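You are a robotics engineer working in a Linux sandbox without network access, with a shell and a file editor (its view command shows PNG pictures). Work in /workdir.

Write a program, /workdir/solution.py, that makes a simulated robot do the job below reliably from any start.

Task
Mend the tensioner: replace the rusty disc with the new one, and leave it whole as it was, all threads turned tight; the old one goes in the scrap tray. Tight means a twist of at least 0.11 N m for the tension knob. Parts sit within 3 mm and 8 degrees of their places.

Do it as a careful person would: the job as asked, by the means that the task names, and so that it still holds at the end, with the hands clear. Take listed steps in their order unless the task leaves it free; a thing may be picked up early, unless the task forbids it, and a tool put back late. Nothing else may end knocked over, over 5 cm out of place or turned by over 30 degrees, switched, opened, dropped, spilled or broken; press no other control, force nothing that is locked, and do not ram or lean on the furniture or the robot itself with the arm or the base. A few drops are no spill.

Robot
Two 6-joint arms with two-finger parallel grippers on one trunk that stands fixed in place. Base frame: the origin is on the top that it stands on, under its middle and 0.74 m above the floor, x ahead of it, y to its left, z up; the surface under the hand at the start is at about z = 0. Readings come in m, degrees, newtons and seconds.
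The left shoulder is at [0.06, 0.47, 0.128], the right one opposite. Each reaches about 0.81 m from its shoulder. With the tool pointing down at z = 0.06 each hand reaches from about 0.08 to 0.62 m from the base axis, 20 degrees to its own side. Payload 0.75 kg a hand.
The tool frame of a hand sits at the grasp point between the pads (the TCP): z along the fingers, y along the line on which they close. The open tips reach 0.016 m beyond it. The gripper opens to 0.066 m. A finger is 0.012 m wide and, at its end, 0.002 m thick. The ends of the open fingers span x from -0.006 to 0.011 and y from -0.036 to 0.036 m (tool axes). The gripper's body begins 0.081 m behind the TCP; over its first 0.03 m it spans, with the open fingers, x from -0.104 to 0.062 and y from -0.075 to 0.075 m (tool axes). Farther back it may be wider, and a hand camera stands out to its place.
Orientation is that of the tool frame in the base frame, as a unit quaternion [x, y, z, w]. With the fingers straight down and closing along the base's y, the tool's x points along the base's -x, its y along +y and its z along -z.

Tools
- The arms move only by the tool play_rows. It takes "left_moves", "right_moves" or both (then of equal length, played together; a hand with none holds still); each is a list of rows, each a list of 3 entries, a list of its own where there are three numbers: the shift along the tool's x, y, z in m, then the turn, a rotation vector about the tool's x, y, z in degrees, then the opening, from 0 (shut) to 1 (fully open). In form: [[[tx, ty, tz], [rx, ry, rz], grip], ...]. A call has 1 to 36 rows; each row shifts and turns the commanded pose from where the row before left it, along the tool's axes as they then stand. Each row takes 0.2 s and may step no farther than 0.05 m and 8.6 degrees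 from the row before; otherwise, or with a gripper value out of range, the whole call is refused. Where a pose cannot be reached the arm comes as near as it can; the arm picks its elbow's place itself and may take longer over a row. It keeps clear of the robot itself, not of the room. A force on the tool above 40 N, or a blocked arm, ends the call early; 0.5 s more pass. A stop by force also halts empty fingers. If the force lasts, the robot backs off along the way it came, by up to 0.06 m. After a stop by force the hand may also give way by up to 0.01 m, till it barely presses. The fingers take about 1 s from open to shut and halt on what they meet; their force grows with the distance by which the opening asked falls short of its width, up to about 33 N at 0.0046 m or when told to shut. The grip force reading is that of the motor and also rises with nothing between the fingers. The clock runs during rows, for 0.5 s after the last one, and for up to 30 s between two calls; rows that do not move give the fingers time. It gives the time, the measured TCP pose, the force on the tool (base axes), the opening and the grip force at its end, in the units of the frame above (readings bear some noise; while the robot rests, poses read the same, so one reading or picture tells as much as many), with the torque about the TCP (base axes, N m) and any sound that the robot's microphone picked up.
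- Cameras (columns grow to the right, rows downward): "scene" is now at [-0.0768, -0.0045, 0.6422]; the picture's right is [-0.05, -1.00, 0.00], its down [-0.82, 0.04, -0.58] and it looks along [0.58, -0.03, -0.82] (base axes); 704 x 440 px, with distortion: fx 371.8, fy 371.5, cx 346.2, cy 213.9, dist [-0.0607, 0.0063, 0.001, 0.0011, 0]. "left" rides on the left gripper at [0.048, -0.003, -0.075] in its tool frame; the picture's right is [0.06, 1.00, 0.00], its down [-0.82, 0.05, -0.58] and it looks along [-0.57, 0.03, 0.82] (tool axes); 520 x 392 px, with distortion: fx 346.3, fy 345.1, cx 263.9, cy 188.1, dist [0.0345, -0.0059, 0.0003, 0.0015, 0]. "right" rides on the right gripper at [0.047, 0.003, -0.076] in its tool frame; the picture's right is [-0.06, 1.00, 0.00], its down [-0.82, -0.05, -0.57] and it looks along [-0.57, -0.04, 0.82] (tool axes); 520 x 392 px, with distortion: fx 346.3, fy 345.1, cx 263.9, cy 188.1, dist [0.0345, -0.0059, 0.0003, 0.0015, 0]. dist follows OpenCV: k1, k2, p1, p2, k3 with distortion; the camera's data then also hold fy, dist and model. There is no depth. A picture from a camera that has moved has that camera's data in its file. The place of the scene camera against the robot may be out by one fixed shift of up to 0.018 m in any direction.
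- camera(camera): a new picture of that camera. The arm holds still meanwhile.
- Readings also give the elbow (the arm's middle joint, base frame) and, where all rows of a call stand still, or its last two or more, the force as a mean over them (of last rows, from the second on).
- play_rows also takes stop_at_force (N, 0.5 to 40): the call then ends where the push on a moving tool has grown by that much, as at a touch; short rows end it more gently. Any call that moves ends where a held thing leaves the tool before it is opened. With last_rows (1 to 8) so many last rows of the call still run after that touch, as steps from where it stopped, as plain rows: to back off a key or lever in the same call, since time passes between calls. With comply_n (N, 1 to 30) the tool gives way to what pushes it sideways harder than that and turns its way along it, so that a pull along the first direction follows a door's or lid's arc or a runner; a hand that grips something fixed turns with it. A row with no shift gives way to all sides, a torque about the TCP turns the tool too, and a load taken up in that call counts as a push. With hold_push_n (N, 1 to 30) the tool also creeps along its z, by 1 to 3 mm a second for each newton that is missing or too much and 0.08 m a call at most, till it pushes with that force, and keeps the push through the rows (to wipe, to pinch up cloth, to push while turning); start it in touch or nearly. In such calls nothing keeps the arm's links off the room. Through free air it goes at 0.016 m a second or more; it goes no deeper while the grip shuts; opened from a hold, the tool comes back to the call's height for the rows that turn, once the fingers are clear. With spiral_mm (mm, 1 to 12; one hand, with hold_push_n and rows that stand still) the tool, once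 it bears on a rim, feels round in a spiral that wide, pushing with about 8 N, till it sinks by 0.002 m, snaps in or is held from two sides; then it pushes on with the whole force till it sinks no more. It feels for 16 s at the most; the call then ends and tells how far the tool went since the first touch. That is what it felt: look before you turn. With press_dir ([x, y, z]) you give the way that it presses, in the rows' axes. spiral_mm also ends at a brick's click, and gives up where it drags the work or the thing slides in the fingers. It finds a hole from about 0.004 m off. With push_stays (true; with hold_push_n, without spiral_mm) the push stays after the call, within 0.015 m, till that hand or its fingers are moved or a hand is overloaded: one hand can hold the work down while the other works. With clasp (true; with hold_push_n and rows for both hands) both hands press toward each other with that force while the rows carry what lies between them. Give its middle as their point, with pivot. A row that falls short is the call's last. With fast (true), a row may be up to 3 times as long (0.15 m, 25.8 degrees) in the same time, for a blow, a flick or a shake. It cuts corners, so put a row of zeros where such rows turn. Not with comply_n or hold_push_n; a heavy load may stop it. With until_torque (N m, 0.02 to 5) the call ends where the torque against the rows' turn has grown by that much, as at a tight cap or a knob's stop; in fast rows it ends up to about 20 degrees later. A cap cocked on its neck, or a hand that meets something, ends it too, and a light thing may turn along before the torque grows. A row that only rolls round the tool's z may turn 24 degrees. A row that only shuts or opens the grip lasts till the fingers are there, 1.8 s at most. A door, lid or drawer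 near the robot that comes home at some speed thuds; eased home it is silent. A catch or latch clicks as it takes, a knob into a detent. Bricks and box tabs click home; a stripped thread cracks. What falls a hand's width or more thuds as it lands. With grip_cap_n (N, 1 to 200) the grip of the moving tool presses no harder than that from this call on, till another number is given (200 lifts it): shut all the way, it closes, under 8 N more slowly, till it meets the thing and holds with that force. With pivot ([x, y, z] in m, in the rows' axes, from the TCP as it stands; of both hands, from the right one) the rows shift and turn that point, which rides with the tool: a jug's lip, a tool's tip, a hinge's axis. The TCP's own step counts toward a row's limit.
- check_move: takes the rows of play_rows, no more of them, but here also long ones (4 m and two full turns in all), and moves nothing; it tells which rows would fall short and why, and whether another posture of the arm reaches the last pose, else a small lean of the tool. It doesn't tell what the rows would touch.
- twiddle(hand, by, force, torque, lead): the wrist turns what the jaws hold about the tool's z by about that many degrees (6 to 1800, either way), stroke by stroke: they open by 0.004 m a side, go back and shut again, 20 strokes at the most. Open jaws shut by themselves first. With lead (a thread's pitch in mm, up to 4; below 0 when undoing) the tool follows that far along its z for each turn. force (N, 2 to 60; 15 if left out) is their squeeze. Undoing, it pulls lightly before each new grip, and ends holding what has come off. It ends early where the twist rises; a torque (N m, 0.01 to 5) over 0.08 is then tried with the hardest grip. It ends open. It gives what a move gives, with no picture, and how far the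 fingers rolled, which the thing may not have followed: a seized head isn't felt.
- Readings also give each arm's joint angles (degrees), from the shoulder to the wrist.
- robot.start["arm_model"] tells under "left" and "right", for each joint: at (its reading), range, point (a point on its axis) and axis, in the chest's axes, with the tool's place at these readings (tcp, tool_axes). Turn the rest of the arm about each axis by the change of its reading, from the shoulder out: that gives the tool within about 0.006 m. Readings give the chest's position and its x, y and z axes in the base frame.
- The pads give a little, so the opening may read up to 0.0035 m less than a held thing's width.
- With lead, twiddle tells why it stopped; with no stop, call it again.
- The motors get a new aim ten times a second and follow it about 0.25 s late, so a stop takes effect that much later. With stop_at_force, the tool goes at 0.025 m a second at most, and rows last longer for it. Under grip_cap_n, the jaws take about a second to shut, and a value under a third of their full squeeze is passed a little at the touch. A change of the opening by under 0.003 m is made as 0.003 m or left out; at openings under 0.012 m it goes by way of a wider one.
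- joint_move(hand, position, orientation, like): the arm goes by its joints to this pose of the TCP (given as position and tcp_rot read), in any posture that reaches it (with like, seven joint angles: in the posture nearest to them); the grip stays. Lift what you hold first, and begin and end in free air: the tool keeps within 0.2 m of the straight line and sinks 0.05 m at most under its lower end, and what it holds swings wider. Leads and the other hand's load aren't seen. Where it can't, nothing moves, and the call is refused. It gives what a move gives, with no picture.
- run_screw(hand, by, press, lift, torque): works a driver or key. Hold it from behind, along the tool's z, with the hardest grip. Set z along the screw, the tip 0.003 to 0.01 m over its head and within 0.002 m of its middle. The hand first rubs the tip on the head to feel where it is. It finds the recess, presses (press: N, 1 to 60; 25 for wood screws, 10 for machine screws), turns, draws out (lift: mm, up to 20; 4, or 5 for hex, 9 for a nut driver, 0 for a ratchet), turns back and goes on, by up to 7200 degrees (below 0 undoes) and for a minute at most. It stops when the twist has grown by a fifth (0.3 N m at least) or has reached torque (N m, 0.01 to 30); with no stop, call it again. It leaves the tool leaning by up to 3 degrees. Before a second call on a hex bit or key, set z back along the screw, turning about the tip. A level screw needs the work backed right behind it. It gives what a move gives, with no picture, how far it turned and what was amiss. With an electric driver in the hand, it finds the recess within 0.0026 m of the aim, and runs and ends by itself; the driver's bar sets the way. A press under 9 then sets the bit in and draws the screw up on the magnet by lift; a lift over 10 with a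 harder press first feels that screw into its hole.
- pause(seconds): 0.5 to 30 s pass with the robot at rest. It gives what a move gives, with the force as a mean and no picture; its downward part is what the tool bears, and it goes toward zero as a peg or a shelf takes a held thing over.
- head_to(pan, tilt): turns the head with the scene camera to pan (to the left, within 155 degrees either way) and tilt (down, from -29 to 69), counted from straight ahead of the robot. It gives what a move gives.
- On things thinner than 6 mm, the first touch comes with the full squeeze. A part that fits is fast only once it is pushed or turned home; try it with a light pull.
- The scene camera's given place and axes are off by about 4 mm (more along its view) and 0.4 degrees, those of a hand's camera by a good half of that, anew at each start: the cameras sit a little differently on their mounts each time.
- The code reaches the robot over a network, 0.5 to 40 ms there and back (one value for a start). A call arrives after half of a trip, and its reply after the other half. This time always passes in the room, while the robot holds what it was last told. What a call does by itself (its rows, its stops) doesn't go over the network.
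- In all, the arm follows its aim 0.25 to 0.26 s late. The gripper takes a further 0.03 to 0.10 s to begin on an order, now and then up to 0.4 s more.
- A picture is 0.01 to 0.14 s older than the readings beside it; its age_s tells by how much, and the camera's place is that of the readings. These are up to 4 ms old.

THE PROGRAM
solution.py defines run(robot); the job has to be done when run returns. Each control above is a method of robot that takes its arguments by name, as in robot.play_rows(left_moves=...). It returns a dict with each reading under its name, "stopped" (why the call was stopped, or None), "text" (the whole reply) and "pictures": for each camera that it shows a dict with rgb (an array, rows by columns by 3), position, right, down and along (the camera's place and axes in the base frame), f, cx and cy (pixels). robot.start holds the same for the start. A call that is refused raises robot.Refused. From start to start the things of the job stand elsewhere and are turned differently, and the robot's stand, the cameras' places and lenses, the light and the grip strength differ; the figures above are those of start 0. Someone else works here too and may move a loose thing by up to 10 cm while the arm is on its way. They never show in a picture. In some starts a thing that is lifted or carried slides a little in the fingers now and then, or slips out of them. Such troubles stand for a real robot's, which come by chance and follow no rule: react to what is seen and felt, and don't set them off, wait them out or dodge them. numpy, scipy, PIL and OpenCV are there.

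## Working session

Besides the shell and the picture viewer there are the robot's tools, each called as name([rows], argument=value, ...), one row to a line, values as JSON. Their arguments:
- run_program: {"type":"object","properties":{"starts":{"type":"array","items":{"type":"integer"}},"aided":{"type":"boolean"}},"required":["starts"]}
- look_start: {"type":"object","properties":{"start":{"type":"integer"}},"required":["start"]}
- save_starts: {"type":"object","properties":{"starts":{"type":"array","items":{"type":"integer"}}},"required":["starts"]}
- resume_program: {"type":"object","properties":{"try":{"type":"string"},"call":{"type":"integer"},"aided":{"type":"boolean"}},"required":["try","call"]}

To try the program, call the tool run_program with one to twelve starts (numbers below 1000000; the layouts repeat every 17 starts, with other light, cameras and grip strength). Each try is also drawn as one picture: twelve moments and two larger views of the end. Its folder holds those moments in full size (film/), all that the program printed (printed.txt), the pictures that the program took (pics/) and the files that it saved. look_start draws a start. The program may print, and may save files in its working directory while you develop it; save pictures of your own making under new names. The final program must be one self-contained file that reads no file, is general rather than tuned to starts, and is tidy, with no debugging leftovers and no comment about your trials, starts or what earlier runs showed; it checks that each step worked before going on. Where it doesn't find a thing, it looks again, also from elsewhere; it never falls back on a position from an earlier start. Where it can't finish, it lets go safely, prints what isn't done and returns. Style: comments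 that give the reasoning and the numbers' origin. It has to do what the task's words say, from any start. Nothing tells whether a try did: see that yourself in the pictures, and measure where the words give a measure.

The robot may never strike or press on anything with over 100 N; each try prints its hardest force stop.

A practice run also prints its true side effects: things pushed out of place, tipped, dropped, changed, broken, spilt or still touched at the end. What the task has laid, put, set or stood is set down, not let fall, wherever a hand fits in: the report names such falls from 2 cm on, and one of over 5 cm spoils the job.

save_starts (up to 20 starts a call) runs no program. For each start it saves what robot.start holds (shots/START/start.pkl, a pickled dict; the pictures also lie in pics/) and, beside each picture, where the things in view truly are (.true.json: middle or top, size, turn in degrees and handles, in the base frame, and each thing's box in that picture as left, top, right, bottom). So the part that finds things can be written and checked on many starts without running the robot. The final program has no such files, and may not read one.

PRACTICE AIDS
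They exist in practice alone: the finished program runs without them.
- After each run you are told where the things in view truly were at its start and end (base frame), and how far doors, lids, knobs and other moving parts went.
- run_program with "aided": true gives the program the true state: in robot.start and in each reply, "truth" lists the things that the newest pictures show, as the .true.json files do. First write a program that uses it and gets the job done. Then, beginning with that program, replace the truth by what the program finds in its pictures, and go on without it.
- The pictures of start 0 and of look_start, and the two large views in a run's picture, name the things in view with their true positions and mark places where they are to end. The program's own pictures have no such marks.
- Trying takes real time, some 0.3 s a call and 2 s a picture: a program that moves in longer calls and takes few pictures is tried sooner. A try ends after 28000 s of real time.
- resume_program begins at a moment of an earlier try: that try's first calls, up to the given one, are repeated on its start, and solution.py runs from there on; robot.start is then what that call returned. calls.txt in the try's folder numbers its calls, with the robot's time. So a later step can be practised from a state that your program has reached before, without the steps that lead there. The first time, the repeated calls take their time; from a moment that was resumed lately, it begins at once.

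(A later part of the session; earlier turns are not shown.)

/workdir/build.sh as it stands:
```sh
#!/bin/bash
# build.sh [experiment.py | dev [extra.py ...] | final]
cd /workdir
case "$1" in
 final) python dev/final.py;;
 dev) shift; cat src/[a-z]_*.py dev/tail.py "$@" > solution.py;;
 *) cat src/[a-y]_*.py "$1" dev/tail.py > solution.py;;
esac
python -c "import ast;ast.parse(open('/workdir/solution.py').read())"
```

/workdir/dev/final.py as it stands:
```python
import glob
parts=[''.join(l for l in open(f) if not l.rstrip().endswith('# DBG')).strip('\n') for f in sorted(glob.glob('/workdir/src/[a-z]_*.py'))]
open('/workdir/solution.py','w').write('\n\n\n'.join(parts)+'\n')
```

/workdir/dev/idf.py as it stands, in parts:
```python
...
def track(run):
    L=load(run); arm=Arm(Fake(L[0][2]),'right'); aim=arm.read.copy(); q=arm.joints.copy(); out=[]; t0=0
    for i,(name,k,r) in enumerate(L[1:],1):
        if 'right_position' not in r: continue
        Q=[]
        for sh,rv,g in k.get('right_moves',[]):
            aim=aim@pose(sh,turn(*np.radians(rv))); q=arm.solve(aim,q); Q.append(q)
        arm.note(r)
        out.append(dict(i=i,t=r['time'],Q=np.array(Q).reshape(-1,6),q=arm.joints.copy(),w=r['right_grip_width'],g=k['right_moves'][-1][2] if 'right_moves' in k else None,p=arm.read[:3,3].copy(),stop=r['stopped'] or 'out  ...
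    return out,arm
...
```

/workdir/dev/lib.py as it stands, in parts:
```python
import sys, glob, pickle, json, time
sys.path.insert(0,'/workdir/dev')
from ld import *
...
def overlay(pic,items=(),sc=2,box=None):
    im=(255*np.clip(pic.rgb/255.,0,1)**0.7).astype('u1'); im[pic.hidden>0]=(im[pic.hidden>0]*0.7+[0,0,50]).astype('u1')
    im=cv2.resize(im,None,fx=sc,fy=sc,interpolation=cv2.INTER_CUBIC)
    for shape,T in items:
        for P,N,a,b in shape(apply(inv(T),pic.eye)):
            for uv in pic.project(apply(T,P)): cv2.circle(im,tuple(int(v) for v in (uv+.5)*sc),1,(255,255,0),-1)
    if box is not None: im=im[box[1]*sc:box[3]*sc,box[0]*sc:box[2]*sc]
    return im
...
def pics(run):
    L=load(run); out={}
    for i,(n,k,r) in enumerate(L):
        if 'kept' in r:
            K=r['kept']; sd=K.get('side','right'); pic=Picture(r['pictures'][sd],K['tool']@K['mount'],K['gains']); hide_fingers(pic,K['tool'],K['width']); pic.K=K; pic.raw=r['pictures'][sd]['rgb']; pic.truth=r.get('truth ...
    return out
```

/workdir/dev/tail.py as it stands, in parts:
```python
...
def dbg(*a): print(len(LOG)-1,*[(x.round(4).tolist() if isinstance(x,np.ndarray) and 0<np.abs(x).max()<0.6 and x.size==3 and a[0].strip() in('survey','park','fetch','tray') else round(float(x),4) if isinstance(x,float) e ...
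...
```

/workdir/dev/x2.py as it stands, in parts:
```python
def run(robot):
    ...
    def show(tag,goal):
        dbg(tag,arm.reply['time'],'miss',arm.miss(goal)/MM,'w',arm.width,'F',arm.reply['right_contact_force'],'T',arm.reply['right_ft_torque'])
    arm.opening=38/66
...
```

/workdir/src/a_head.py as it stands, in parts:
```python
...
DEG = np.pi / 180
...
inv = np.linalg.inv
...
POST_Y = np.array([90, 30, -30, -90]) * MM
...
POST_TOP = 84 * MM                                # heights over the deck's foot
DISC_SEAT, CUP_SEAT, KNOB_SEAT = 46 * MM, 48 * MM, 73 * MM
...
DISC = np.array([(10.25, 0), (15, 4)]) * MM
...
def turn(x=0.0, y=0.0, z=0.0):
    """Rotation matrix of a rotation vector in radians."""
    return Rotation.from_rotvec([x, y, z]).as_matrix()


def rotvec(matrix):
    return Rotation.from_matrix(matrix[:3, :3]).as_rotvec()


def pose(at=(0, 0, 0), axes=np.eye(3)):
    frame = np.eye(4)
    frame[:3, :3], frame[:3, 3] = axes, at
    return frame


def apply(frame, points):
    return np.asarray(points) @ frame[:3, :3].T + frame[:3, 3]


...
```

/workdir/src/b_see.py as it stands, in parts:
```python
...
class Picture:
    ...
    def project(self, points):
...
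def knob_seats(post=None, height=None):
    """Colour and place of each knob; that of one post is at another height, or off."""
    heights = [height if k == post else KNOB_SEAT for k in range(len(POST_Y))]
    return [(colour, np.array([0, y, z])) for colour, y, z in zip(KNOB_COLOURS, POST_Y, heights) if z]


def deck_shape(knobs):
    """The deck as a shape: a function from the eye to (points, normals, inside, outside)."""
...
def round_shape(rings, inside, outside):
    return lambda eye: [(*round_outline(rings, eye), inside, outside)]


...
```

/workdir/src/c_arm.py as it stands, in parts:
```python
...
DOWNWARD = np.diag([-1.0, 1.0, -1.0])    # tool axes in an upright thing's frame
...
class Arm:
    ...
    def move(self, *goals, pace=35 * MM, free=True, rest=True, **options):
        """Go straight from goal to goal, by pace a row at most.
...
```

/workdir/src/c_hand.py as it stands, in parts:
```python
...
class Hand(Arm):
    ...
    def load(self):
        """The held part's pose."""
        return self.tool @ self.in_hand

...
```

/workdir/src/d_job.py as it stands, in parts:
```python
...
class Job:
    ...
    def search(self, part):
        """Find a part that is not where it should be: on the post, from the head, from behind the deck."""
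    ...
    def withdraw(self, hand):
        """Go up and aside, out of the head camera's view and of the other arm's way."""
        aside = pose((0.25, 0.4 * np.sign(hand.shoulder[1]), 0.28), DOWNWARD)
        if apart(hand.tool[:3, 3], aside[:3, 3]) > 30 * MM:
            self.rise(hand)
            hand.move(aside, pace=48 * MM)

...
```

View /workdir/runs/021_start501/film.png

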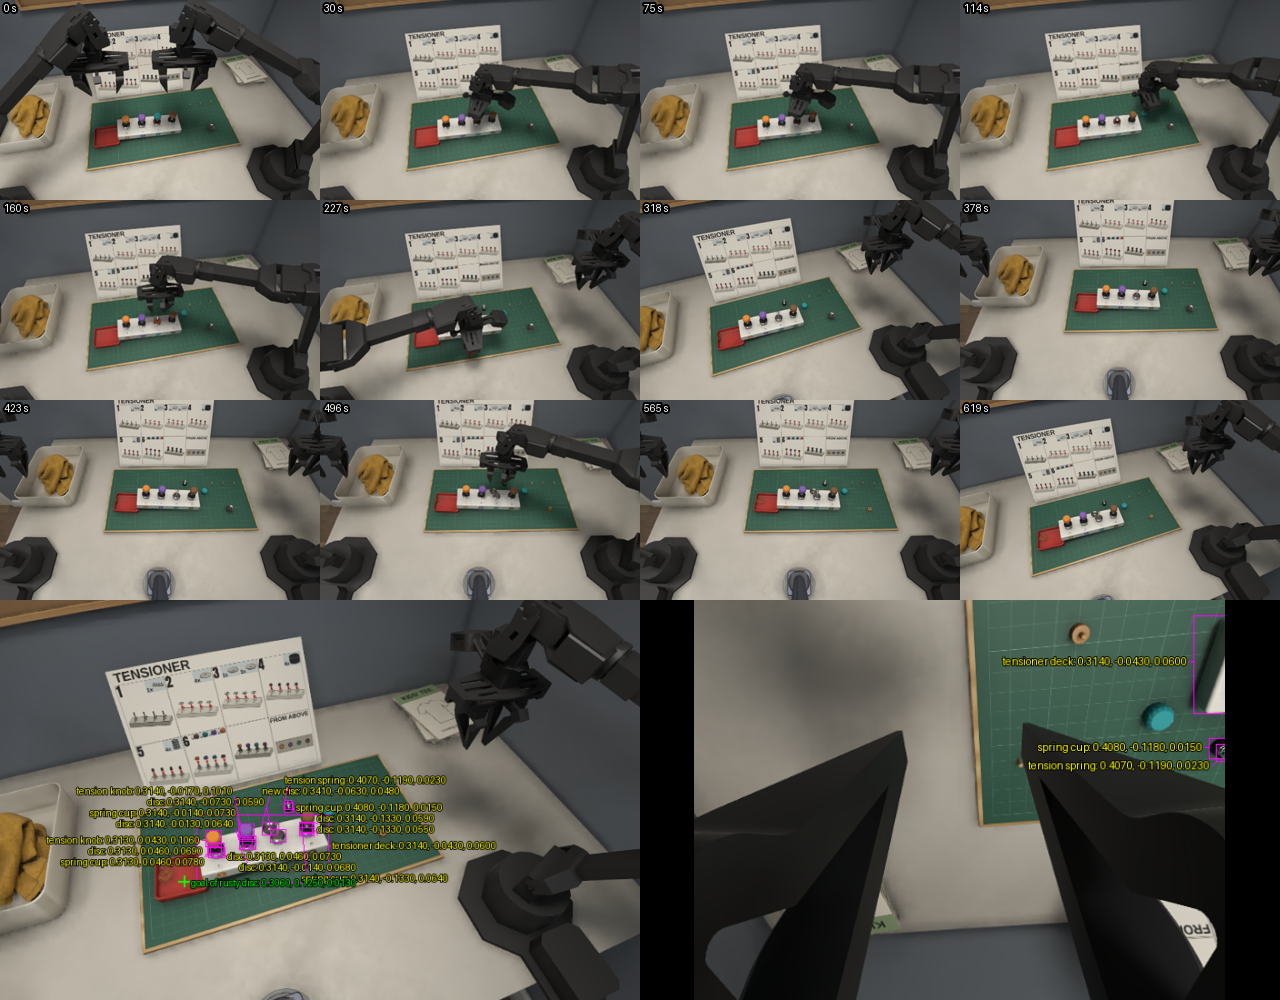

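```bash
cd /workdir && sed -n '/step 5/,$p' runs/021_start501/dbg.txt | sed -n '/HITCH the new disc is not where/,/not between the jaws/p' | grep -v skew | cut -c1-200 | tail -52; echo; grep -B24 -A22 "HITCH the new disc sticks" runs/018_start211/dbg.txt | grep -v skew | cut -c1-160
```

```text
283        move r 16 [ 1.21  0.83 -6.1 ] F [-1.5 -0.4 -2.2] *
283   probe new disc 1.8346
284        move r 10 [ 2.33 -0.53 -2.57] F [0.6 1.5 1.3] 
285   deck [-0.06  0.12  0.32] [-0.08  0.   -0.12] 61 0.4 [nan  1.  1.]
285   in hand [ 2.72 -0.05 14.67] [ 2.87 -0.07 14.47] 15 0.44
286        move r 5 [ 2.89 -0.5  -1.1 ] F [0.1 1.3 0.7] 
287        move r 4 [ 1.09 -0.3  -0.6 ] F [ 0.8  1.7 -0.3] 
288        move r 4 [-0.81  0.9   0.9 ] F [0.9 1.2 0.9] 
289        move r 4 [1.39 0.3  0.3 ] F [ 1.4  1.1 -0.3] 
290 !! play_rows 460.6 ["stopped in row 7 (right hand): the force on the tool changed by as much as was asked; the commanded pose now lies on the row's line, as far along as t"]
290        move r 16 [ 0.41  2.29 -7.57] F [0.5 0.2 2.8] *
290   probe new disc 0.267
291        move r 9 [0.43 0.67 0.66] F [ 0.8  0.6 -0.4] 
292   deck [ 0.03 -0.02 -0.31] [-0.03 -0.    0.08] 66 0.44 [nan 1.  0.9]
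292   in hand [ 2.87 -0.07 14.47] [ 2.89 -0.08 14.44] 15 0.44
293        move r 5 [-0.05  0.61  0.87] F [1.1 1.2 0.1] 
294        move r 4 [-0.05  0.21  0.67] F [1.  1.4 0.1] 
295 !! play_rows 468.0 ["stopped in row 8 (right hand): the force on the tool changed by as much as was asked; the commanded pose now lies on the row's line, as far along as t"]
295        move r 16 [ 0.97  1.19 -6.6 ] F [-1.   0.8 -1.6] *
295   probe new disc 1.2957
296        move r 10 [-0.71  1.38 -1.17] F [-0.6  0.1 -0.7] 
297   deck [-0.05 -0.25 -0.02] [-0.1   0.   -0.13] 71 0.43 [nan  1.  1.]
297   in hand [ 2.89 -0.08 14.44] [ 3.32 -0.09 14.48] 15 0.44
298        move r 5 [-0.78  1.1   0.4 ] F [ 0.3 -0.8 -0.9] 
299        move r 4 [-0.18  1.4   2.2 ] F [-0.5 -0.2 -0.9] 
300        move r 4 [-0.28  0.8   0.4 ] F [1.3 1.8 0.6] 
301        move r 4 [-1.38  0.2  -1.1 ] F [-0.8 -1.8 -1.3] 
302 !! play_rows 478.7 ["stopped in row 10 (right hand): the force on the tool changed by as much as was asked; the commanded pose now lies on the row's line, as far along as "]
302        move r 18 [-0.06  1.66 -7.77] F [-2.5 -3.1 -1.9] *
302   probe new disc 0.1273
303 !! play_rows 485.3 ['stopped in row 4 (right hand): it sank and bears again, or is held from two sides; the commanded pose is now the measured one']
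303   spiral 7.1473 [-0.1 -1.1  0. ]
304        move r 7 [-1.89 -2.5  -1.  ] F [1.3 0.1 1.2] *
305        move r 7 [-2.29 -2.39 -1.45] F [1.8 0.6 8.4] *
307        move r 7 [-3.45 -3.45 -7.28] F [1.8 2.  6.5] *
308   touch [-3.45 -6.25 -5.38] F [2.1 2.7 1.1]
308   seated new disc 33.3278 38.0
308 HITCH the new disc sticks on the post
310        move r 10 [ 1.1  -2.24 -0.51] F [-0.6 -1.  -0.8] *
311        move r 15 [-1.8  -0.7   0.49] F [-0.2 -0.7 -0.3] 
314        move r 17 [ 3.74 -3.04 -0.52] F [-1.7 -3.9 -2.9] 
316        move r 5 [ 4.35 -1.26  3.1 ] F [-0.2 -0.2 -0.6] 
318        move r 5 [ 1.18 -1.92  1.45] F [-0.1 -0.9 -1.2] 
319   survey [0.32, -0.0418, 0.0183] [ 4.08 -1.05  0.58] new [0.2794, -0.2905, 0.0202]
320        move r 5 [ 0.86 -2.17 -0.8 ] F [1.1 2.4 1.4] 
321   deck [-0.83 -0.34 -0.27] [0.1  0.   0.72] 84 0.5 [nan 1.  0.9]
322        move r 10 [-0.64  0.96 -0.9 ] F [1.6 3.  1.2] 
323        move r 4 [-0.44  0.46  1.6 ] F [-0.4  0.6 -0.2] 
324        move r 4 [-0.84  0.26 -1.1 ] F [1.5 2.6 0.2] 
325        move r 4 [-0.54  0.36  1.1 ] F [0.8 1.3 0.6] 
326   grip new disc 518.3 [-0.44 -0.54 -0.4 ] w 0.0057 F [1.3 0.8 0.1]
326 HITCH the new disc is not between the jaws

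155   seen new disc 19.3246 [-0.27  0.25 -0.06] 48 1.0
156        move r 5 [0.29 1.   0.52] F [-0.1 -0.2 -0.2] 
157   seen new disc 19.3789 [-0.04 -0.1   0.05] 47 0.98
158        move r 4 [0.05 0.41 0.58] F [-0.8 -1.1  0.6] 
160   grip new disc 251.6 [-0.45  0.11  0.28] w 0.0287 F [ 0.1 -0.3  1.2]
161        move r 8 [-0.3  0.3  0.9] F [1.  1.4 0.6] *
162   in hand [ 3.83  0.   14.04] [ 3.37 -0.02 14.2 ] 26 0.79
163        move r 20 [-1.04  1.37 -0.56] F [ 0.5 -1.  -0.5] 
164   deck [0.45 0.51 0.02] [-0.    0.   -0.08] 55 0.38 [nan 1.  0.9]
164   in hand [ 3.37 -0.02 14.2 ] [ 3.4  -0.04 14.09] 11 0.33
165        move r 5 [-0.69  0.37 -1.23] F [ 0.3 -0.5 -0.3] 
166        move r 4 [-0.49 -0.33  0.07] F [ 1.3  1.6 -0.3] 
167 !! play_rows 263.9 ["stopped in row 10 (right hand): the force on the tool changed by as much as was asked; the commanded pose now lies on the row's line, a
167        move r 16 [ 0.21  0.57 -5.73] F [-0.9 -0.8 -2.6] *
167   probe new disc 2.2704
168        move r 5 [-0.29 -0.43 -2.33] F [0.4 0.8 0.8] *
168   pressed 5.6479 [0.4 0.8 0.8]
169        move r 7 [-0.15 -0.41 -2.68] F [-1.2 -0.5  1.8] *
170        move r 7 [-0.05 -0.21 -3.27] F [-1.3 -1.1  2.5] *
171        move r 7 [-0.05 -0.41 -2.65] F [0. 0. 3.] *
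172        move r 4 [-0.05 -0.31 -4.53] F [-0.3  1.1  0.6] *
173        move r 4 [-0.05 -0.21 -4.53] F [-0.4  1.6 -0.2] *
174        move r 4 [-0.15 -0.11 -4.63] F [0.2 2.1 0.1] *
174   seated new disc 33.3209 38.0
174 HITCH the new disc sticks on the post
176        move r 9 [-0.7   0.27  0.81] F [-0.9 -0.9 -1.4] *
177        move r 14 [-1.4  -0.8  -3.55] F [-0.4 -0.6 -2.3] 
179        move r 16 [-0.83 -0.16 -0.3 ] F [-0.2 -1.5 -1.4] 
181        move r 5 [ 0.57  0.44 -0.81] F [-0.9 -2.8 -2.2] 
183        move r 5 [-0.13 -0.91  1.67] F [1.2 1.2 0.5] 
184   survey [0.2802, -0.0624, 0.009] [0.   0.   9.48] new [0.2337, -0.2178, 0.0194]
185        move r 5 [ 0.18  0.08 -4.18] F [0.4 0.3 0.8] 
186   deck [ 0.57 -0.38  0.08] [-0.   -0.    0.46] 84 0.51 [nan  1.  1.]
187        move r 10 [ 0.54  0.43 -2.6 ] F [-1.8 -1.7 -0.8] 
188        move r 4 [ 0.24  1.73 -0.4 ] F [-0.8 -0.1 -1. ] 
189        move r 4 [0.54 0.83 2.  ] F [ 0.5  0.6 -0.5] 
190        move r 4 [ 0.14  0.53 -0.3 ] F [0.5 1.1 0.8] 
191   grip new disc 299.4 [-0.26  0.13 -0.4 ] w 0.0284 F [ 0.7  1.5 -0.1]
192        move r 9 [-0.32 -0.13  2.4 ] F [ 0.   0.7 -0.9] *
193   lower disc 0.37563702
194        move r 9 [-0.02  0.49  3.08] F [-1.1 -1.2 -0.8] *
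195        move r 8 [-0.77 -1.02  0.18] F [ 0.6 -0.4 -0.2] 
196   deck [-0.43  0.12  0.07] [-0.    0.    0.04] 67 0.42 [nan  1.  1.]
196   in hand [ 3.6   0.   14.74] [ 3.89 -0.02 14.67] 11 0.33
```

```bash
cd /workdir && sed -n '/step 5/,$p' runs/021_start501/dbg.txt | awk '$1>=268 && $1<=283' | cut -c1-150; cat > /tmp/t4.py <<'EOF'
import sys; sys.path.insert(0,'/workdir/dev')
from lib import *
ims=[]
P=pics('021_start501')
print(sorted(k for k in P if 270<k<330))
for n in [k for k in sorted(P) if 274<k<323]:
    pic=P[n]; pic.hidden[:]=0; K=pic.K
    items=[(deck_shape(knob_seats(2)),K['deck'])]
    if K['held']: items.append((round_shape(DISC,'',''),K['tool']@K['in_hand']))
    im=overlay(pic,items,sc=2,box=(140,0,380,240))
    for z in (POST_TOP,DISC_SEAT):
        uv=pic.project(apply(K['deck'],[0,POST_Y[2],z]))-[140,0]; cv2.circle(im,tuple(int(v) for v in (uv+.5)*2),2,(255,0,0),-1)
    im=np.ascontiguousarray(im); cv2.putText(im,str(n),(5,20),0,0.7,(255,0,0),2)
    ims.append(im)
while len(ims)%4: ims.append(ims[0]*0)
cv2.imwrite('/tmp/v.png',np.vstack([np.hstack(ims[i:i+4]) for i in range(0,len(ims),4)])[...,::-1])
L=load('021_start501')
for i in range(302,310): r=L[i][2]; print(i,r['right_position'],r['right_grip_width'],r['right_contact_force'],r['right_ft_torque'],[l for l in r['text'].split('\n') if 'first touch' in l or 'heard' in l])
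EOF
python /tmp/t4.py
```

```text
268   seen new disc 20.0862 [-0.17  0.85 -0.21] 48 1.0
269        move r 5 [ 2.03 -2.23  1.63] F [ 1.3  2.  -1. ] 
270   seen new disc 20.2024 [-0.19  0.45  0.12] 46 0.96
271        move r 4 [ 1.24 -1.68 -1.16] F [ 1.2  1.1 -0.6] 
272        move r 4 [ 0.54 -0.28 -0.56] F [ 0.6  0.2 -1.5] 
274   grip new disc 434.8 [ 1.04 -0.78 -0.66] w 0.0296 F [ 0.5  1.5 -0.3]
275        move r 8 [ 1.4  0.1 -0.4] F [-1.  -0.9 -2.1] *
276   in hand [ 2.26  0.   15.01] [ 2.57 -0.02 14.86] 28 0.82
277        move r 25 [-1.94  1.62 -3.02] F [0.8 1.1 0.1] 
278   deck [-1.48 -0.1  -0.47] [0.07 0.   0.67] 73 0.43 [nan 1.  0.9]
278   in hand [ 2.57 -0.02 14.86] [ 2.72 -0.05 14.67] 15 0.44
279        move r 5 [-1.51  1.42 -1.03] F [1.3 0.7 0.2] 
280        move r 4 [1.19 1.72 1.47] F [-1.  -1.8 -1.2] 
281        move r 4 [-1.41  0.52  2.17] F [1.7 2.  1.1] 
282        move r 4 [ 1.09 -0.78  0.07] F [1.4 1.7 0.2] 
283 !! play_rows 450.5 ["stopped in row 10 (right hand): the force on the tool changed by as much as was asked; the commanded pose now lies on the row
283        move r 16 [ 1.21  0.83 -6.1 ] F [-1.5 -0.4 -2.2] *
283   probe new disc 1.8346
[273, 276, 278, 285, 292, 297, 315, 317, 319, 321]
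302 [0.3213, -0.0798, 0.1138] 0.0296 [-2.5, -3.1, -1.9] [0.11, -0.04, 0.0] []
303 [0.3241, -0.0776, 0.107] 0.0293 [-0.1, -1.1, 0.0] [0.07, -0.06, 0.04] ['the right tool went since the first touch: [0.0009, -0.0001, -0.0058]']
304 [0.3263, -0.0741, 0.096] 0.0293 [1.3, 0.1, 1.2] [-0.12, -0.02, 0.01] []
305 [0.3269, -0.0734, 0.0852] 0.0293 [1.8, 0.6, 8.4] [-0.07, 0.11, 0.0] []
306 [0.3268, -0.0713, 0.0853] 0.0293 [0.1, 0.4, 0.3] [-0.11, 0.06, 0.01] []
307 [0.3282, -0.0718, 0.082] 0.0293 [1.8, 2.0, 6.5] [0.01, -0.08, 0.0] []
308 [0.3282, -0.069, 0.0816] 0.0293 [2.1, 2.7, 1.1] [-0.09, 0.01, 0.01] []
309 [0.3288, -0.0662, 0.0815] 0.0391 [1.7, 0.8, -0.3] [0.01, 0.04, 0.01] []
```

View /tmp/v.png

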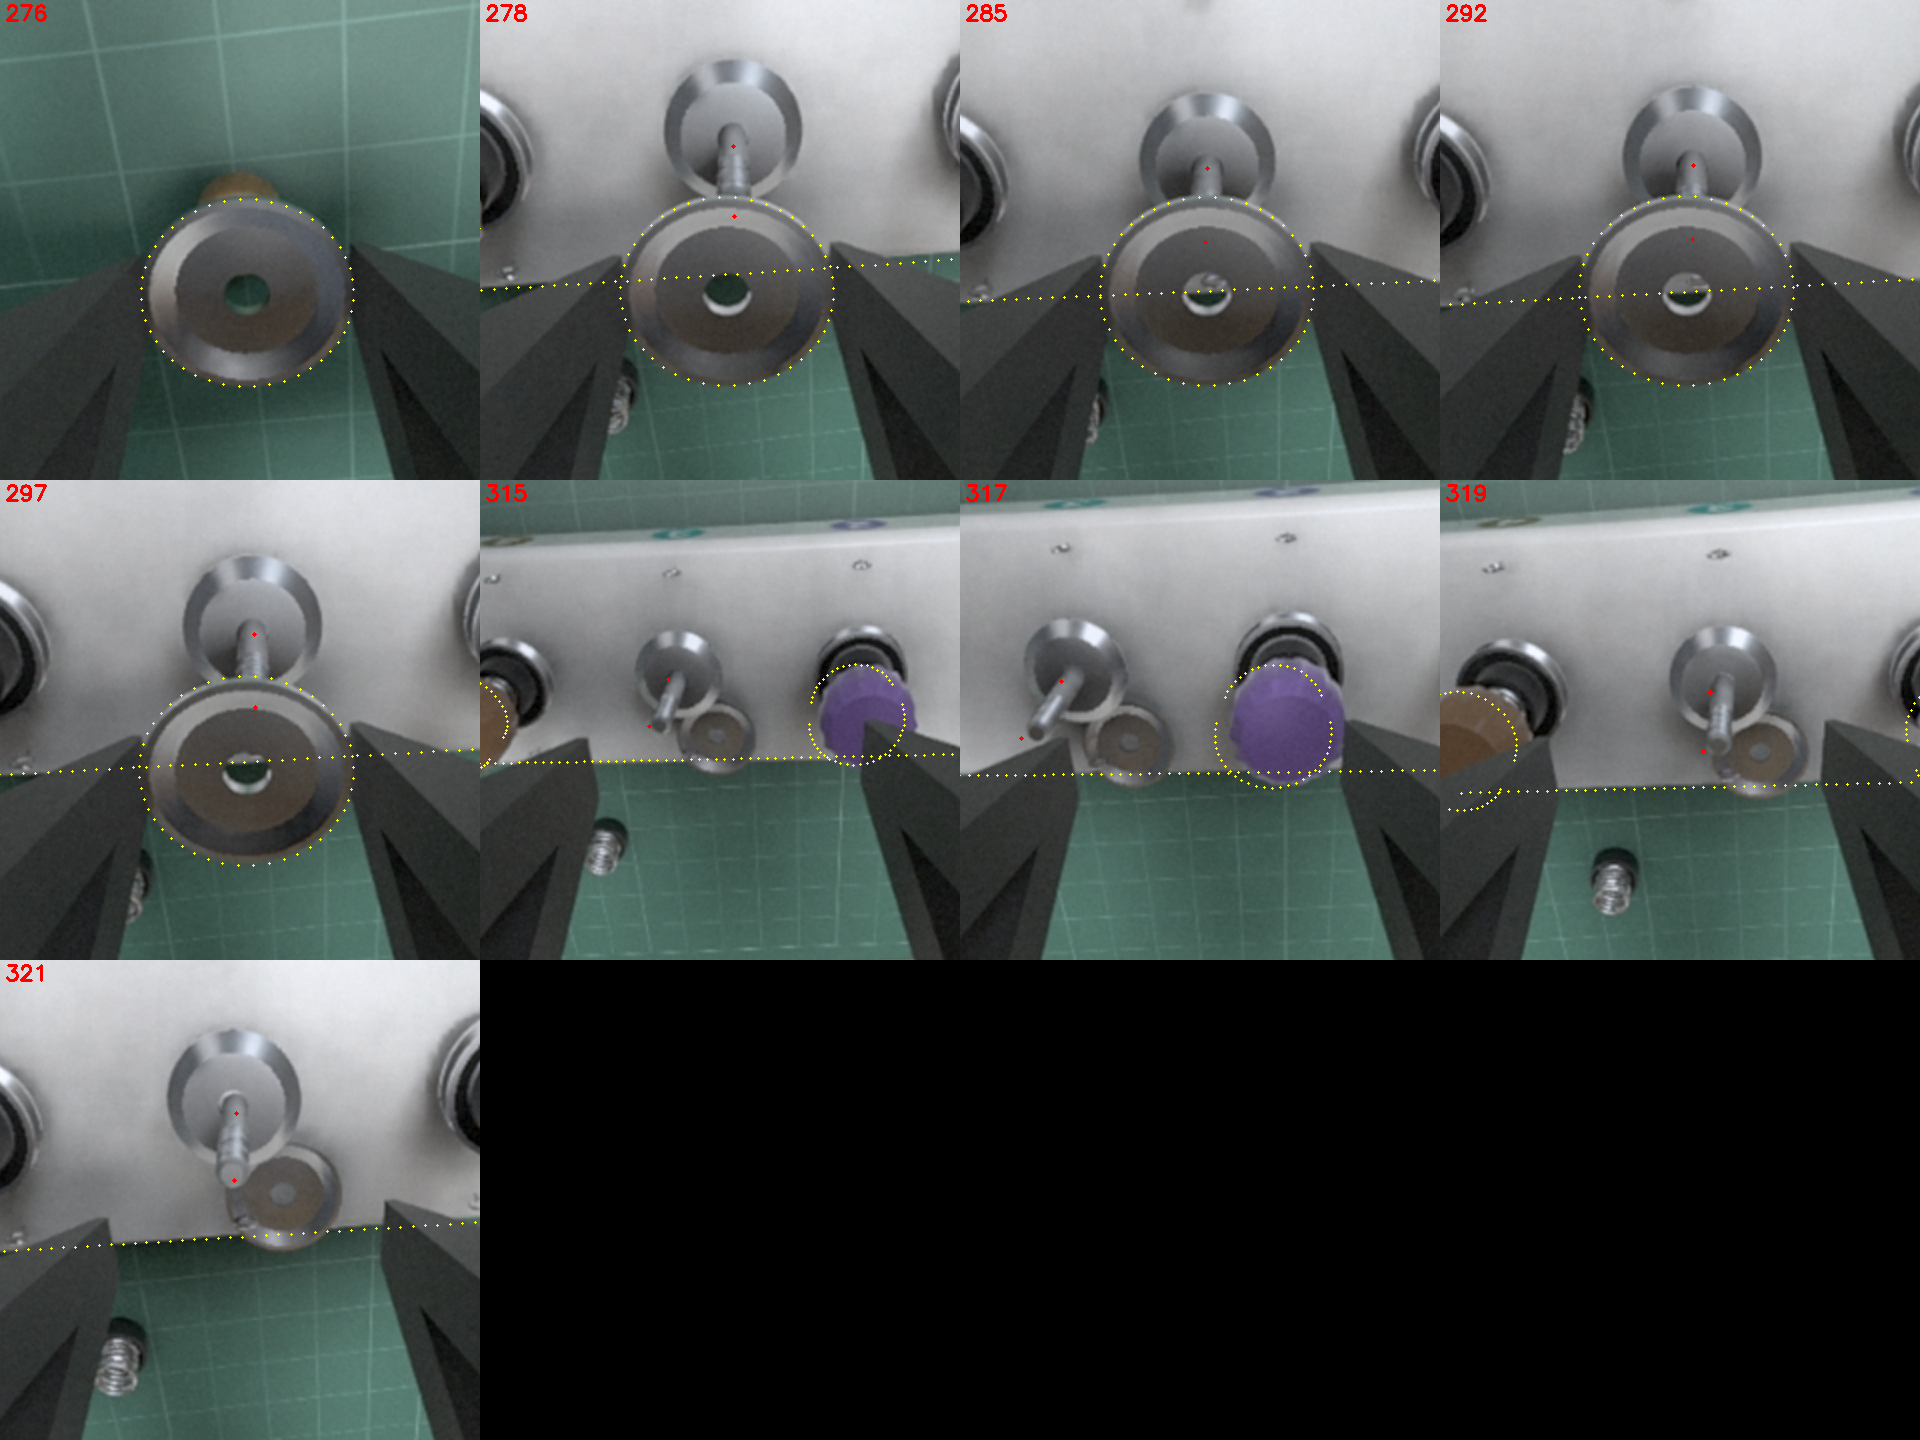

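```bash
cd /workdir && cat > /tmp/t6.py <<'EOF'
import re,glob,numpy as np,collections
np.set_printoptions(precision=2,suppress=True,linewidth=200)
rows=[]
for f in sorted(glob.glob('/workdir/runs/01[89]*/dbg.txt')+glob.glob('/workdir/runs/02[01]*/dbg.txt')):
    L=[l for l in open(f).read().split('\n') if '!!' not in l]
    tilt=np.zeros(3); seq=0
    for i,l in enumerate(L):
        if ' survey ' in l:
            g=re.findall(r'\[([^\]]*)\]',l); tilt=np.radians([float(x) for x in g[1].replace(',',' ').split()])
        if '  probe ' in l:
            name=' '.join(l.split()[2:-1]); s=float(l.split()[-1])
            def miss(l): return np.array([float(x) for x in re.findall(r'\[([^\]]*)\]',l)[0].split()])
            m=miss(L[i-1]); n=np.array([tilt[1],-tilt[0]]); lat=m[:2]-n*m[2]
            m0=miss(L[i-2]) if 'move' in L[i-2] else np.zeros(3)
            nxt=L[i+1:i+4]; s2=s
            for q in nxt:
                if 'pressed' in q: s2=float(q.split()[2])
            ok=s2>(3.6 if name=='knob' else 5.5)
            rows.append((f.split('/')[-2],name,s,ok,lat,m0,seq)); seq=0 if ok or any('spiral' in q for q in nxt) else seq+1
for name in ('new disc','spring cup','knob'):
    R=[r for r in rows if r[1]==name]; ok=np.array([r[3] for r in R]); lat=np.array([r[4] for r in R]); seq=np.array([r[6] for r in R])
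    print(name,len(R),'ok',ok.mean().round(2),'by attempt',[(int((seq==k).sum()),ok[seq==k].mean().round(2)) for k in range(4) if (seq==k).any()])
    print('  ok   mean',lat[ok].mean(0),'sd',lat[ok].std(0)); print('  miss mean',lat[~ok].mean(0),'sd',lat[~ok].std(0))
    print('  miss |lat|',np.sort(np.linalg.norm(lat[~ok],axis=1)))
    print('  miss sunk',np.sort([r[2] for r in R if not r[3]]))
    print('  ok sunk',np.sort([r[2] for r in R if r[3]]))
last=None
for r in rows:
    if r[6]==0 and r[3]: continue
    if r[6]==0: print(); print(r[0],r[1],end=' ')
    print(('OK' if r[3] else 'x'),r[4].round(1),end=' ')
EOF
python /tmp/t6.py
```

```text
new disc 66 ok 0.52 by attempt [(38, np.float64(0.58)), (16, np.float64(0.62)), (6, np.float64(0.0)), (6, np.float64(0.33))]
  ok   mean [0.14 0.18] sd [0.36 0.49]
  miss mean [0.06 0.81] sd [1.12 0.96]
  miss |lat| [0.42 0.46 0.49 0.6  0.63 0.64 0.66 0.69 0.81 0.89 1.   1.01 1.01 1.1  1.1  1.15 1.16 1.23 1.27 1.29 1.36 1.44 1.5  1.59 1.75 1.75 2.13 2.3  2.75 2.84 2.99 4.96]
  miss sunk [-1.35 -0.26 -0.25 -0.21 -0.17 -0.01  0.13  0.15  0.27  0.43  0.46  0.49  0.49  0.61  0.61  0.61  0.63  0.73  0.76  0.81  0.84  1.02  1.04  1.22  1.22  1.3   1.39  1.78  1.83  1.87  1.88  2.83]
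  ok sunk [ 2.1   2.11  2.27  5.66  6.38  6.69  6.9   6.97  7.05  7.08  7.2   7.45  7.47  7.68  7.7   7.74  7.83  7.84  7.85  8.03  8.08  8.09  8.16  8.26  8.27  8.29  8.3   8.37  8.75  8.85  9.3   9.41 10.09
 10.15]
spring cup 54 ok 0.67 by attempt [(36, np.float64(0.69)), (11, np.float64(0.55)), (5, np.float64(0.6)), (2, np.float64(1.0))]
  ok   mean [-0.16  0.18] sd [0.51 0.49]
  miss mean [0.89 0.4 ] sd [1.08 1.21]
  miss |lat| [0.5  0.57 0.6  0.64 0.69 0.7  0.78 0.79 0.79 0.92 1.38 1.98 2.16 2.5  2.87 2.95 3.05 4.02]
  miss sunk [0.46 0.51 0.57 0.63 0.76 0.88 0.93 0.99 1.02 1.08 1.1  1.28 1.3  1.33 1.41 1.45 1.56 1.98]
  ok sunk [2.13 2.14 2.29 2.44 2.51 2.54 2.78 3.68 6.15 6.22 6.43 6.79 6.81 6.86 6.93 7.09 7.53 7.56 7.71 7.9  7.91 7.91 8.01 8.2  8.27 8.45 8.52 8.53 8.54 8.62 8.73 8.76 8.94 9.14 9.15 9.37]
knob 81 ok 0.4 by attempt [(34, np.float64(0.26)), (25, np.float64(0.48)), (13, np.float64(0.31)), (9, np.float64(0.78))]
  ok   mean [0.37 0.27] sd [0.3  0.47]
  miss mean [0.39 0.43] sd [0.72 0.8 ]
  miss |lat| [0.2  0.2  0.25 0.25 0.38 0.43 0.44 0.51 0.53 0.55 0.65 0.66 0.68 0.73 0.74 0.76 0.8  0.81 0.85 0.87 0.89 0.92 0.95 1.02 1.04 1.05 1.07 1.11 1.16 1.17 1.17 1.22 1.24 1.27 1.28 1.34 1.34 1.4  1.43
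 1.49 1.59 1.6  1.63 1.64 1.69 1.96 2.04 2.36 3.15]
  miss sunk [-2.08 -2.01 -1.29 -1.27 -1.26 -1.18 -0.72 -0.71 -0.63 -0.54 -0.51 -0.5  -0.32 -0.32 -0.3  -0.18 -0.15 -0.14 -0.13 -0.08 -0.07 -0.02  0.13  0.16  0.19  0.19  0.22  0.24  0.25  0.27  0.47  0.47  0.5
  0.52  0.57  0.74  0.78  0.8   0.83  0.85  0.89  0.92  0.93  0.96  1.11  1.48  1.7   1.96  2.  ]
  ok sunk [2.36 2.57 2.77 2.94 3.03 3.14 3.47 3.5  3.81 4.06 4.11 4.15 4.19 4.33 4.39 4.43 4.43 4.46 4.47 4.49 4.5  4.56 4.61 4.62 4.72 4.78 4.87 4.94 5.02 5.15 5.31 6.08]

018_start200 knob x [-0.8 -0.4] OK [0.4 0.5] 
018_start204 knob x [ 0.2 -0.1] x [-0.4  0.1] x [-0.6 -0.7] OK [0.2 0.4] 
018_start205 knob x [0.9 0.8] OK [0.3 0.2] 
018_start206 new disc x [0.5 0.4] OK [0.7 0.8] 
018_start206 knob x [ 0.7 -0. ] OK [-0.1  0. ] 
018_start207 new disc x [0.9 0.9] OK [-0.3 -0.3] 
018_start207 spring cup x [-0.2 -0.8] OK [ 0.4 -0.1] 
018_start208 knob x [-0.1  0.9] x [-1.7  1.1] x [-0.5  1.6] OK [1.  0.4] 
018_start209 new disc x [-0.3  1.5] OK [-0. -0.] 
018_start209 knob x [ 1.  -0.7] OK [0.  0.8] 
018_start210 spring cup x [1.7 2.3] OK [-0.9  0.3] 
018_start210 knob x [0.2 1.2] OK [ 0.3 -0.1] 
018_start211 knob x [ 0.3 -0.4] OK [ 0.3 -0.4] 
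018_start212 new disc x [-0.8  0.6] OK [ 0.4 -0.3] 
018_start212 knob x [0.6 1.5] OK [ 0.8 -0.2] 
018_start213 knob x [0.9 0.2] OK [0.3 1.3] 
018_start219 knob x [0.7 0.4] x [-0.7  1.4] x [1.1 0.4] OK [-0.1 -0.6] 
019_start300 spring cup x [-0.6  0.4] x [0.4 0.4] OK [1.2 1. ] 
019_start301 new disc x [0.  1.2] x [ 2.7 -1.2] x [-2.8  4.1] x [0.6 0.2] 
019_start301 knob x [0.5 1. ] x [ 0.4 -1.9] x [1.1 0.8] OK [0.5 0.6] 
019_start302 knob x [-0.6  1.3] OK [ 0.7 -0.7] 
019_start305 new disc x [0.4 0.1] OK [0.3 0.2] 
019_start305 spring cup x [ 2.  -0.1] OK [-0.5 -0.6] 
019_start305 knob x [0.9 0.6] x [ 0.5 -0.2] OK [0.3 0. ] 
019_start309 new disc x [1.2 1.1] x [-0.5 -0.1] x [-0.5  1.2] OK [-0.2  1.2] 
019_start309 spring cup x [-0.1 -0.6] x [0.5 0.6] x [0.8 0. ] OK [-0.1  1.1] 
019_start309 knob x [ 0.4 -0.8] x [ 0.3 -0.7] x [1.7 2.7] OK [0.1 0.7] 
019_start311 new disc x [1.4 0.2] x [-1.5  1.6] x [-0.   0.6] OK [-0.1 -0.2] 
020_start400 new disc x [-0.   0.9] OK [0.7 1.1] 
020_start400 spring cup x [0.4 0.5] x [0.5 0.5] x [0.2 0.4] OK [-0.   1.3] 
020_start400 knob x [0.8 1. ] x [0.3 0.3] x [1.5 0.7] OK [-0.2  1.1] 
020_start404 knob x [0.7 1.1] x [1.2 1.2] OK [0.2 0.2] 
020_start405 spring cup x [1.4 2.7] OK [-0.3 -0.4] 
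020_start407 spring cup x [2.1 1.4] x [0.9 2.8] OK [0.6 0.2] 
020_start409 new disc x [ 0.  -0.4] OK [0.5 0.1] 
020_start409 knob x [0.9 0.8] x [0.7 0.8] x [0.5 1.1] x [0.7 1.3] 
020_start410 knob x [0.5 0.6] OK [0.5 0. ] 
020_start411 new disc x [0.5 0.5] OK [0.4 0.6] 
020_start413 knob x [-0.1  0.2] x [-0.6 -0.4] x [0.4 0.6] OK [0.6 1.2] 
020_start414 knob x [0.2 0. ] x [ 2.3 -0.6] x [1.3 0.6] x [ 0.7 -0. ] 
020_start415 new disc x [-1.2  1.3] x [-0.1  1.4] x [-0.7 -0.4] x [0.4 0.5] 
020_start415 spring cup x [-0.4 -0.8] OK [-0.2  0.4] 
020_start415 knob x [-0.3 -0.6] x [0.1 0.2] OK [0.3 0.4] 
021_start500 knob x [0.7 0.8] OK [0.6 0.2] 
021_start501 new disc x [1.1 0.4] x [0.3 1.7] x [0.8 0.7] x [-0.2  1.1] 
021_start502 spring cup x [ 1.1 -1.8] x [4.  0.2] OK [-0.9  1.2] 
021_start503 new disc x [-0.8  0.6] x [-2.   1.9] x [ 2.3 -0.4] x [-1.1  2.6] 
021_start503 spring cup x [ 1.1 -0.8] OK [-0.4  0.7] 
021_start505 new disc x [1.2 0.4] OK [0.4 0.1] 
021_start505 knob x [-0.6  1. ] x [-0.3  0.2] OK [0.6 0.1] 
021_start508 new disc x [0.2 1. ] OK [-0.4 -0.2] 
021_start508 knob x [0.5 0.2] OK [0.8 0. ] 
```

```bash
cd /workdir && cat >> /tmp/t6.py <<'EOF'
print()
R=[r for r in rows if r[5].any() and np.linalg.norm(r[5][:2])<3]
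ok=np.array([r[3] for r in R]); m0=np.array([r[5] for r in R]); lat=np.array([r[4] for r in R])
d=np.linalg.norm(m0[:,:2],axis=1)
for a,b in ((0,.3),(.3,.5),(.5,.8),(.8,1.2),(1.2,3)):
    k=(d>=a)&(d<b); print(a,b,k.sum(),ok[k].mean().round(2))
k=~ok
for ax in (0,1): print('corr miss-only',ax,np.corrcoef(m0[k,ax],lat[k,ax])[0,1].round(2), np.polyfit(m0[k,ax],lat[k,ax],1))
print('z',[ (a,ok[(m0[:,2]>=a)&(m0[:,2]<a+1)].mean().round(2),((m0[:,2]>=a)&(m0[:,2]<a+1)).sum()) for a in (-2,-1,0,1)])
for ax in (0,1): print(ax,[ (a,ok[(m0[:,ax]>=a)&(m0[:,ax]<a+.5)].mean().round(2).item(),((m0[:,ax]>=a)&(m0[:,ax]<a+.5)).sum().item()) for a in (-1.5,-1,-.5,0,.5,1)])
EOF
python /tmp/t6.py | tail -11
```

```text
021_start508 knob x [0.5 0.2] OK [0.8 0. ] 
0 0.3 42 0.6
0.3 0.5 37 0.57
0.5 0.8 66 0.45
0.8 1.2 33 0.55
1.2 3 23 0.35
corr miss-only 0 0.39 [0.64 0.35]
corr miss-only 1 0.32 [0.51 0.63]
z [(-2, np.float64(0.3), np.int64(10)), (-1, np.float64(0.53), np.int64(97)), (0, np.float64(0.52), np.int64(85)), (1, np.float64(0.5), np.int64(6))]
0 [(-1.5, 0.4, 5), (-1, 0.54, 28), (-0.5, 0.51, 57), (0, 0.53, 75), (0.5, 0.42, 24), (1, 0.56, 9)]
1 [(-1.5, 0.14, 7), (-1, 0.44, 25), (-0.5, 0.52, 73), (0, 0.54, 65), (0.5, 0.64, 22), (1, 0.5, 6)]
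```

```bash
cd /workdir && grep -l check_move dev/*.py; grep -h "  tray" runs/01[89]*/dbg.txt runs/020*/dbg.txt | awk '{print $NF}' | sort -n | uniq -c; cat > dev/x20.py <<'EOF'
def run(robot):
    job=Job(robot); h=job.right; job.withdraw(job.left)
    h.move(pose((0.25,-0.25,0.15),DOWNWARD))
    import re
    for z in (0.028,0.09):
      for yaw in (0,45,-45,88,-88):
        out=[]
        for y in (-0.06,-0.1,-0.14,-0.18,-0.22,-0.26,-0.30,-0.34):
            here=h.aim; rows=[]
            for x in np.arange(0.22,0.04,-0.005)[:36]:
                g=pose((x,y,z),turn(z=yaw*DEG)@DOWNWARD); st=inv(here)@g; here=g
                rows.append([st[:3,3].tolist(),(rotvec(st)/DEG).tolist(),0.6])
            t=robot.check_move(right_moves=rows)['text']
            m=re.search(r'rows? (\d+)',t)
            if y==-0.26 and yaw==0: dbg(t[:600])
            out.append(round(0.22-0.005*(int(m.group(1))-1),3) if m else None)
        dbg(z,yaw,out)
EOF
./build.sh dev/x20.py
```

```text
dev/e1.py
      1 0.9512
     29 1.0
```

run_program(starts=[4], aided=true)

```text
start 4: the program ran to its end; ended at 9 s after 82 calls; force stops 0; side effects: none; picture: runs/022_start4/film.png
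truly, at the start (base frame, m): tensioner deck middle [0.215, -0.04, 0.051], turned -90.0 degrees; disc middle [0.215, 0.05, 0.053], turned -90.0 degrees; disc middle [0.215, 0.05, 0.057], turned -90.0 degrees; spring cup middle [0.215, 0.05, 0.062], turned -90.0 degrees; disc middle [0.215, -0.01, 0.057], turned -90.0 degrees; spring cup middle [0.215, -0.01, 0.062], turned -90.0 degrees; disc middle [0.215, -0.07, 0.053], turned -90.0 degrees; new disc middle [0.176, -0.23, 0.021], turned 90.0 degrees; spring cup middle [0.215, -0.07, 0.062], turned -90.0 degrees; disc middle [0.215, -0.13, 0.053], turned -90.0 degrees; disc middle [0.215, -0.13, 0.057], turned -90.0 degrees; spring cup middle [0.215, -0.13, 0.062], turned -90.0 degrees; tension knob middle [0.215, 0.05, 0.09], turned -90.0 degrees; tension knob middle [0.215, -0.01, 0.09], turned -90.0 degrees; tension knob middle [0.215, -0.07, 0.09], turned -90.0 degrees; tension knob middle [0.215, -0.13, 0.09], turned -90.0 degrees
truly, at the end (base frame, m): tensioner deck middle [0.215, -0.04, 0.051], turned -90.0 degrees; disc middle [0.215, 0.05, 0.053], turned -90.0 degrees; disc middle [0.215, 0.05, 0.057], turned -90.0 degrees; spring cup middle [0.215, 0.05, 0.062], turned -90.0 degrees; disc middle [0.215, -0.01, 0.057], turned -90.0 degrees; spring cup middle [0.215, -0.01, 0.062], turned -90.0 degrees; disc middle [0.215, -0.07, 0.053], turned -90.0 degrees; new disc middle [0.176, -0.23, 0.021], turned 90.0 degrees; spring cup middle [0.215, -0.07, 0.062], turned -90.0 degrees; disc middle [0.215, -0.13, 0.057], turned -90.0 degrees; spring cup middle [0.215, -0.13, 0.062], turned -90.0 degrees; tension knob middle [0.215, 0.05, 0.09], turned -90.0 degrees; tension knob middle [0.215, -0.01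, 0.09], turned -90.0 degrees; tension knob middle [0.215, -0.07, 0.09], turned -90.0 degrees; tension knob middle [0.215, -0.13, 0.09], turned -90.0 degrees; rusty disc middle [0.215, -0.07, 0.057], turned -90.0 degrees
calls 83 real 60
```

```bash
cd /workdir && grep -v "       move" runs/022_start4/dbg.txt | grep -v '!!' | sed 's/np.float64//g' | cut -c1-700
```

```text
8 right hand would fall short: row 24, 25, 26, 27, 28, 29, 30, 31, 32, 33, 34, 35, 36 (row 24: the arm would meet the robot's body; short by 0.005 m and 0.0 degrees; no clear posture reaches the last pose from here; it does with the tool turned by [0.0, 30.0, 0.0] degrees about the base axes)
10 0.028 0 [0.15, 0.14, 0.13, 0.125, 0.115, 0.105, 0.095, 0.175]
18 0.028 45 [0.15, 0.14, 0.13, 0.12, 0.115, 0.105, 0.095, 0.125]
26 0.028 -45 [0.15, 0.14, 0.13, 0.12, 0.115, 0.105, 0.095, 0.17]
34 0.028 88 [0.15, 0.14, 0.135, 0.125, 0.115, 0.105, 0.095, 0.125]
42 0.028 -88 [0.15, 0.14, 0.135, 0.125, 0.115, 0.105, 0.095, 0.125]
48 right hand would fall short: row 24, 25, 26, 27, 28, 29, 30, 31, 32, 33, 34, 35, 36 (row 24: the arm would meet the robot's body; short by 0.006 m and 0.0 degrees; no clear posture reaches the last pose from here; it does with the tool turned by [0.0, 30.0, 0.0] degrees about the base axes)
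50 0.09 0 [0.15, 0.145, 0.13, 0.125, 0.115, 0.105, 0.095, 0.125]
58 0.09 45 [0.15, 0.14, 0.13, 0.125, 0.115, 0.105, 0.095, 0.085]
66 0.09 -45 [0.15, 0.14, 0.13, 0.125, 0.115, 0.105, 0.095, 0.1]
74 0.09 88 [0.15, 0.14, 0.135, 0.125, 0.115, 0.105, 0.095, 0.085]
82 0.09 -88 [0.15, 0.14, 0.135, 0.125, 0.115, 0.105, 0.095, 0.085]
```

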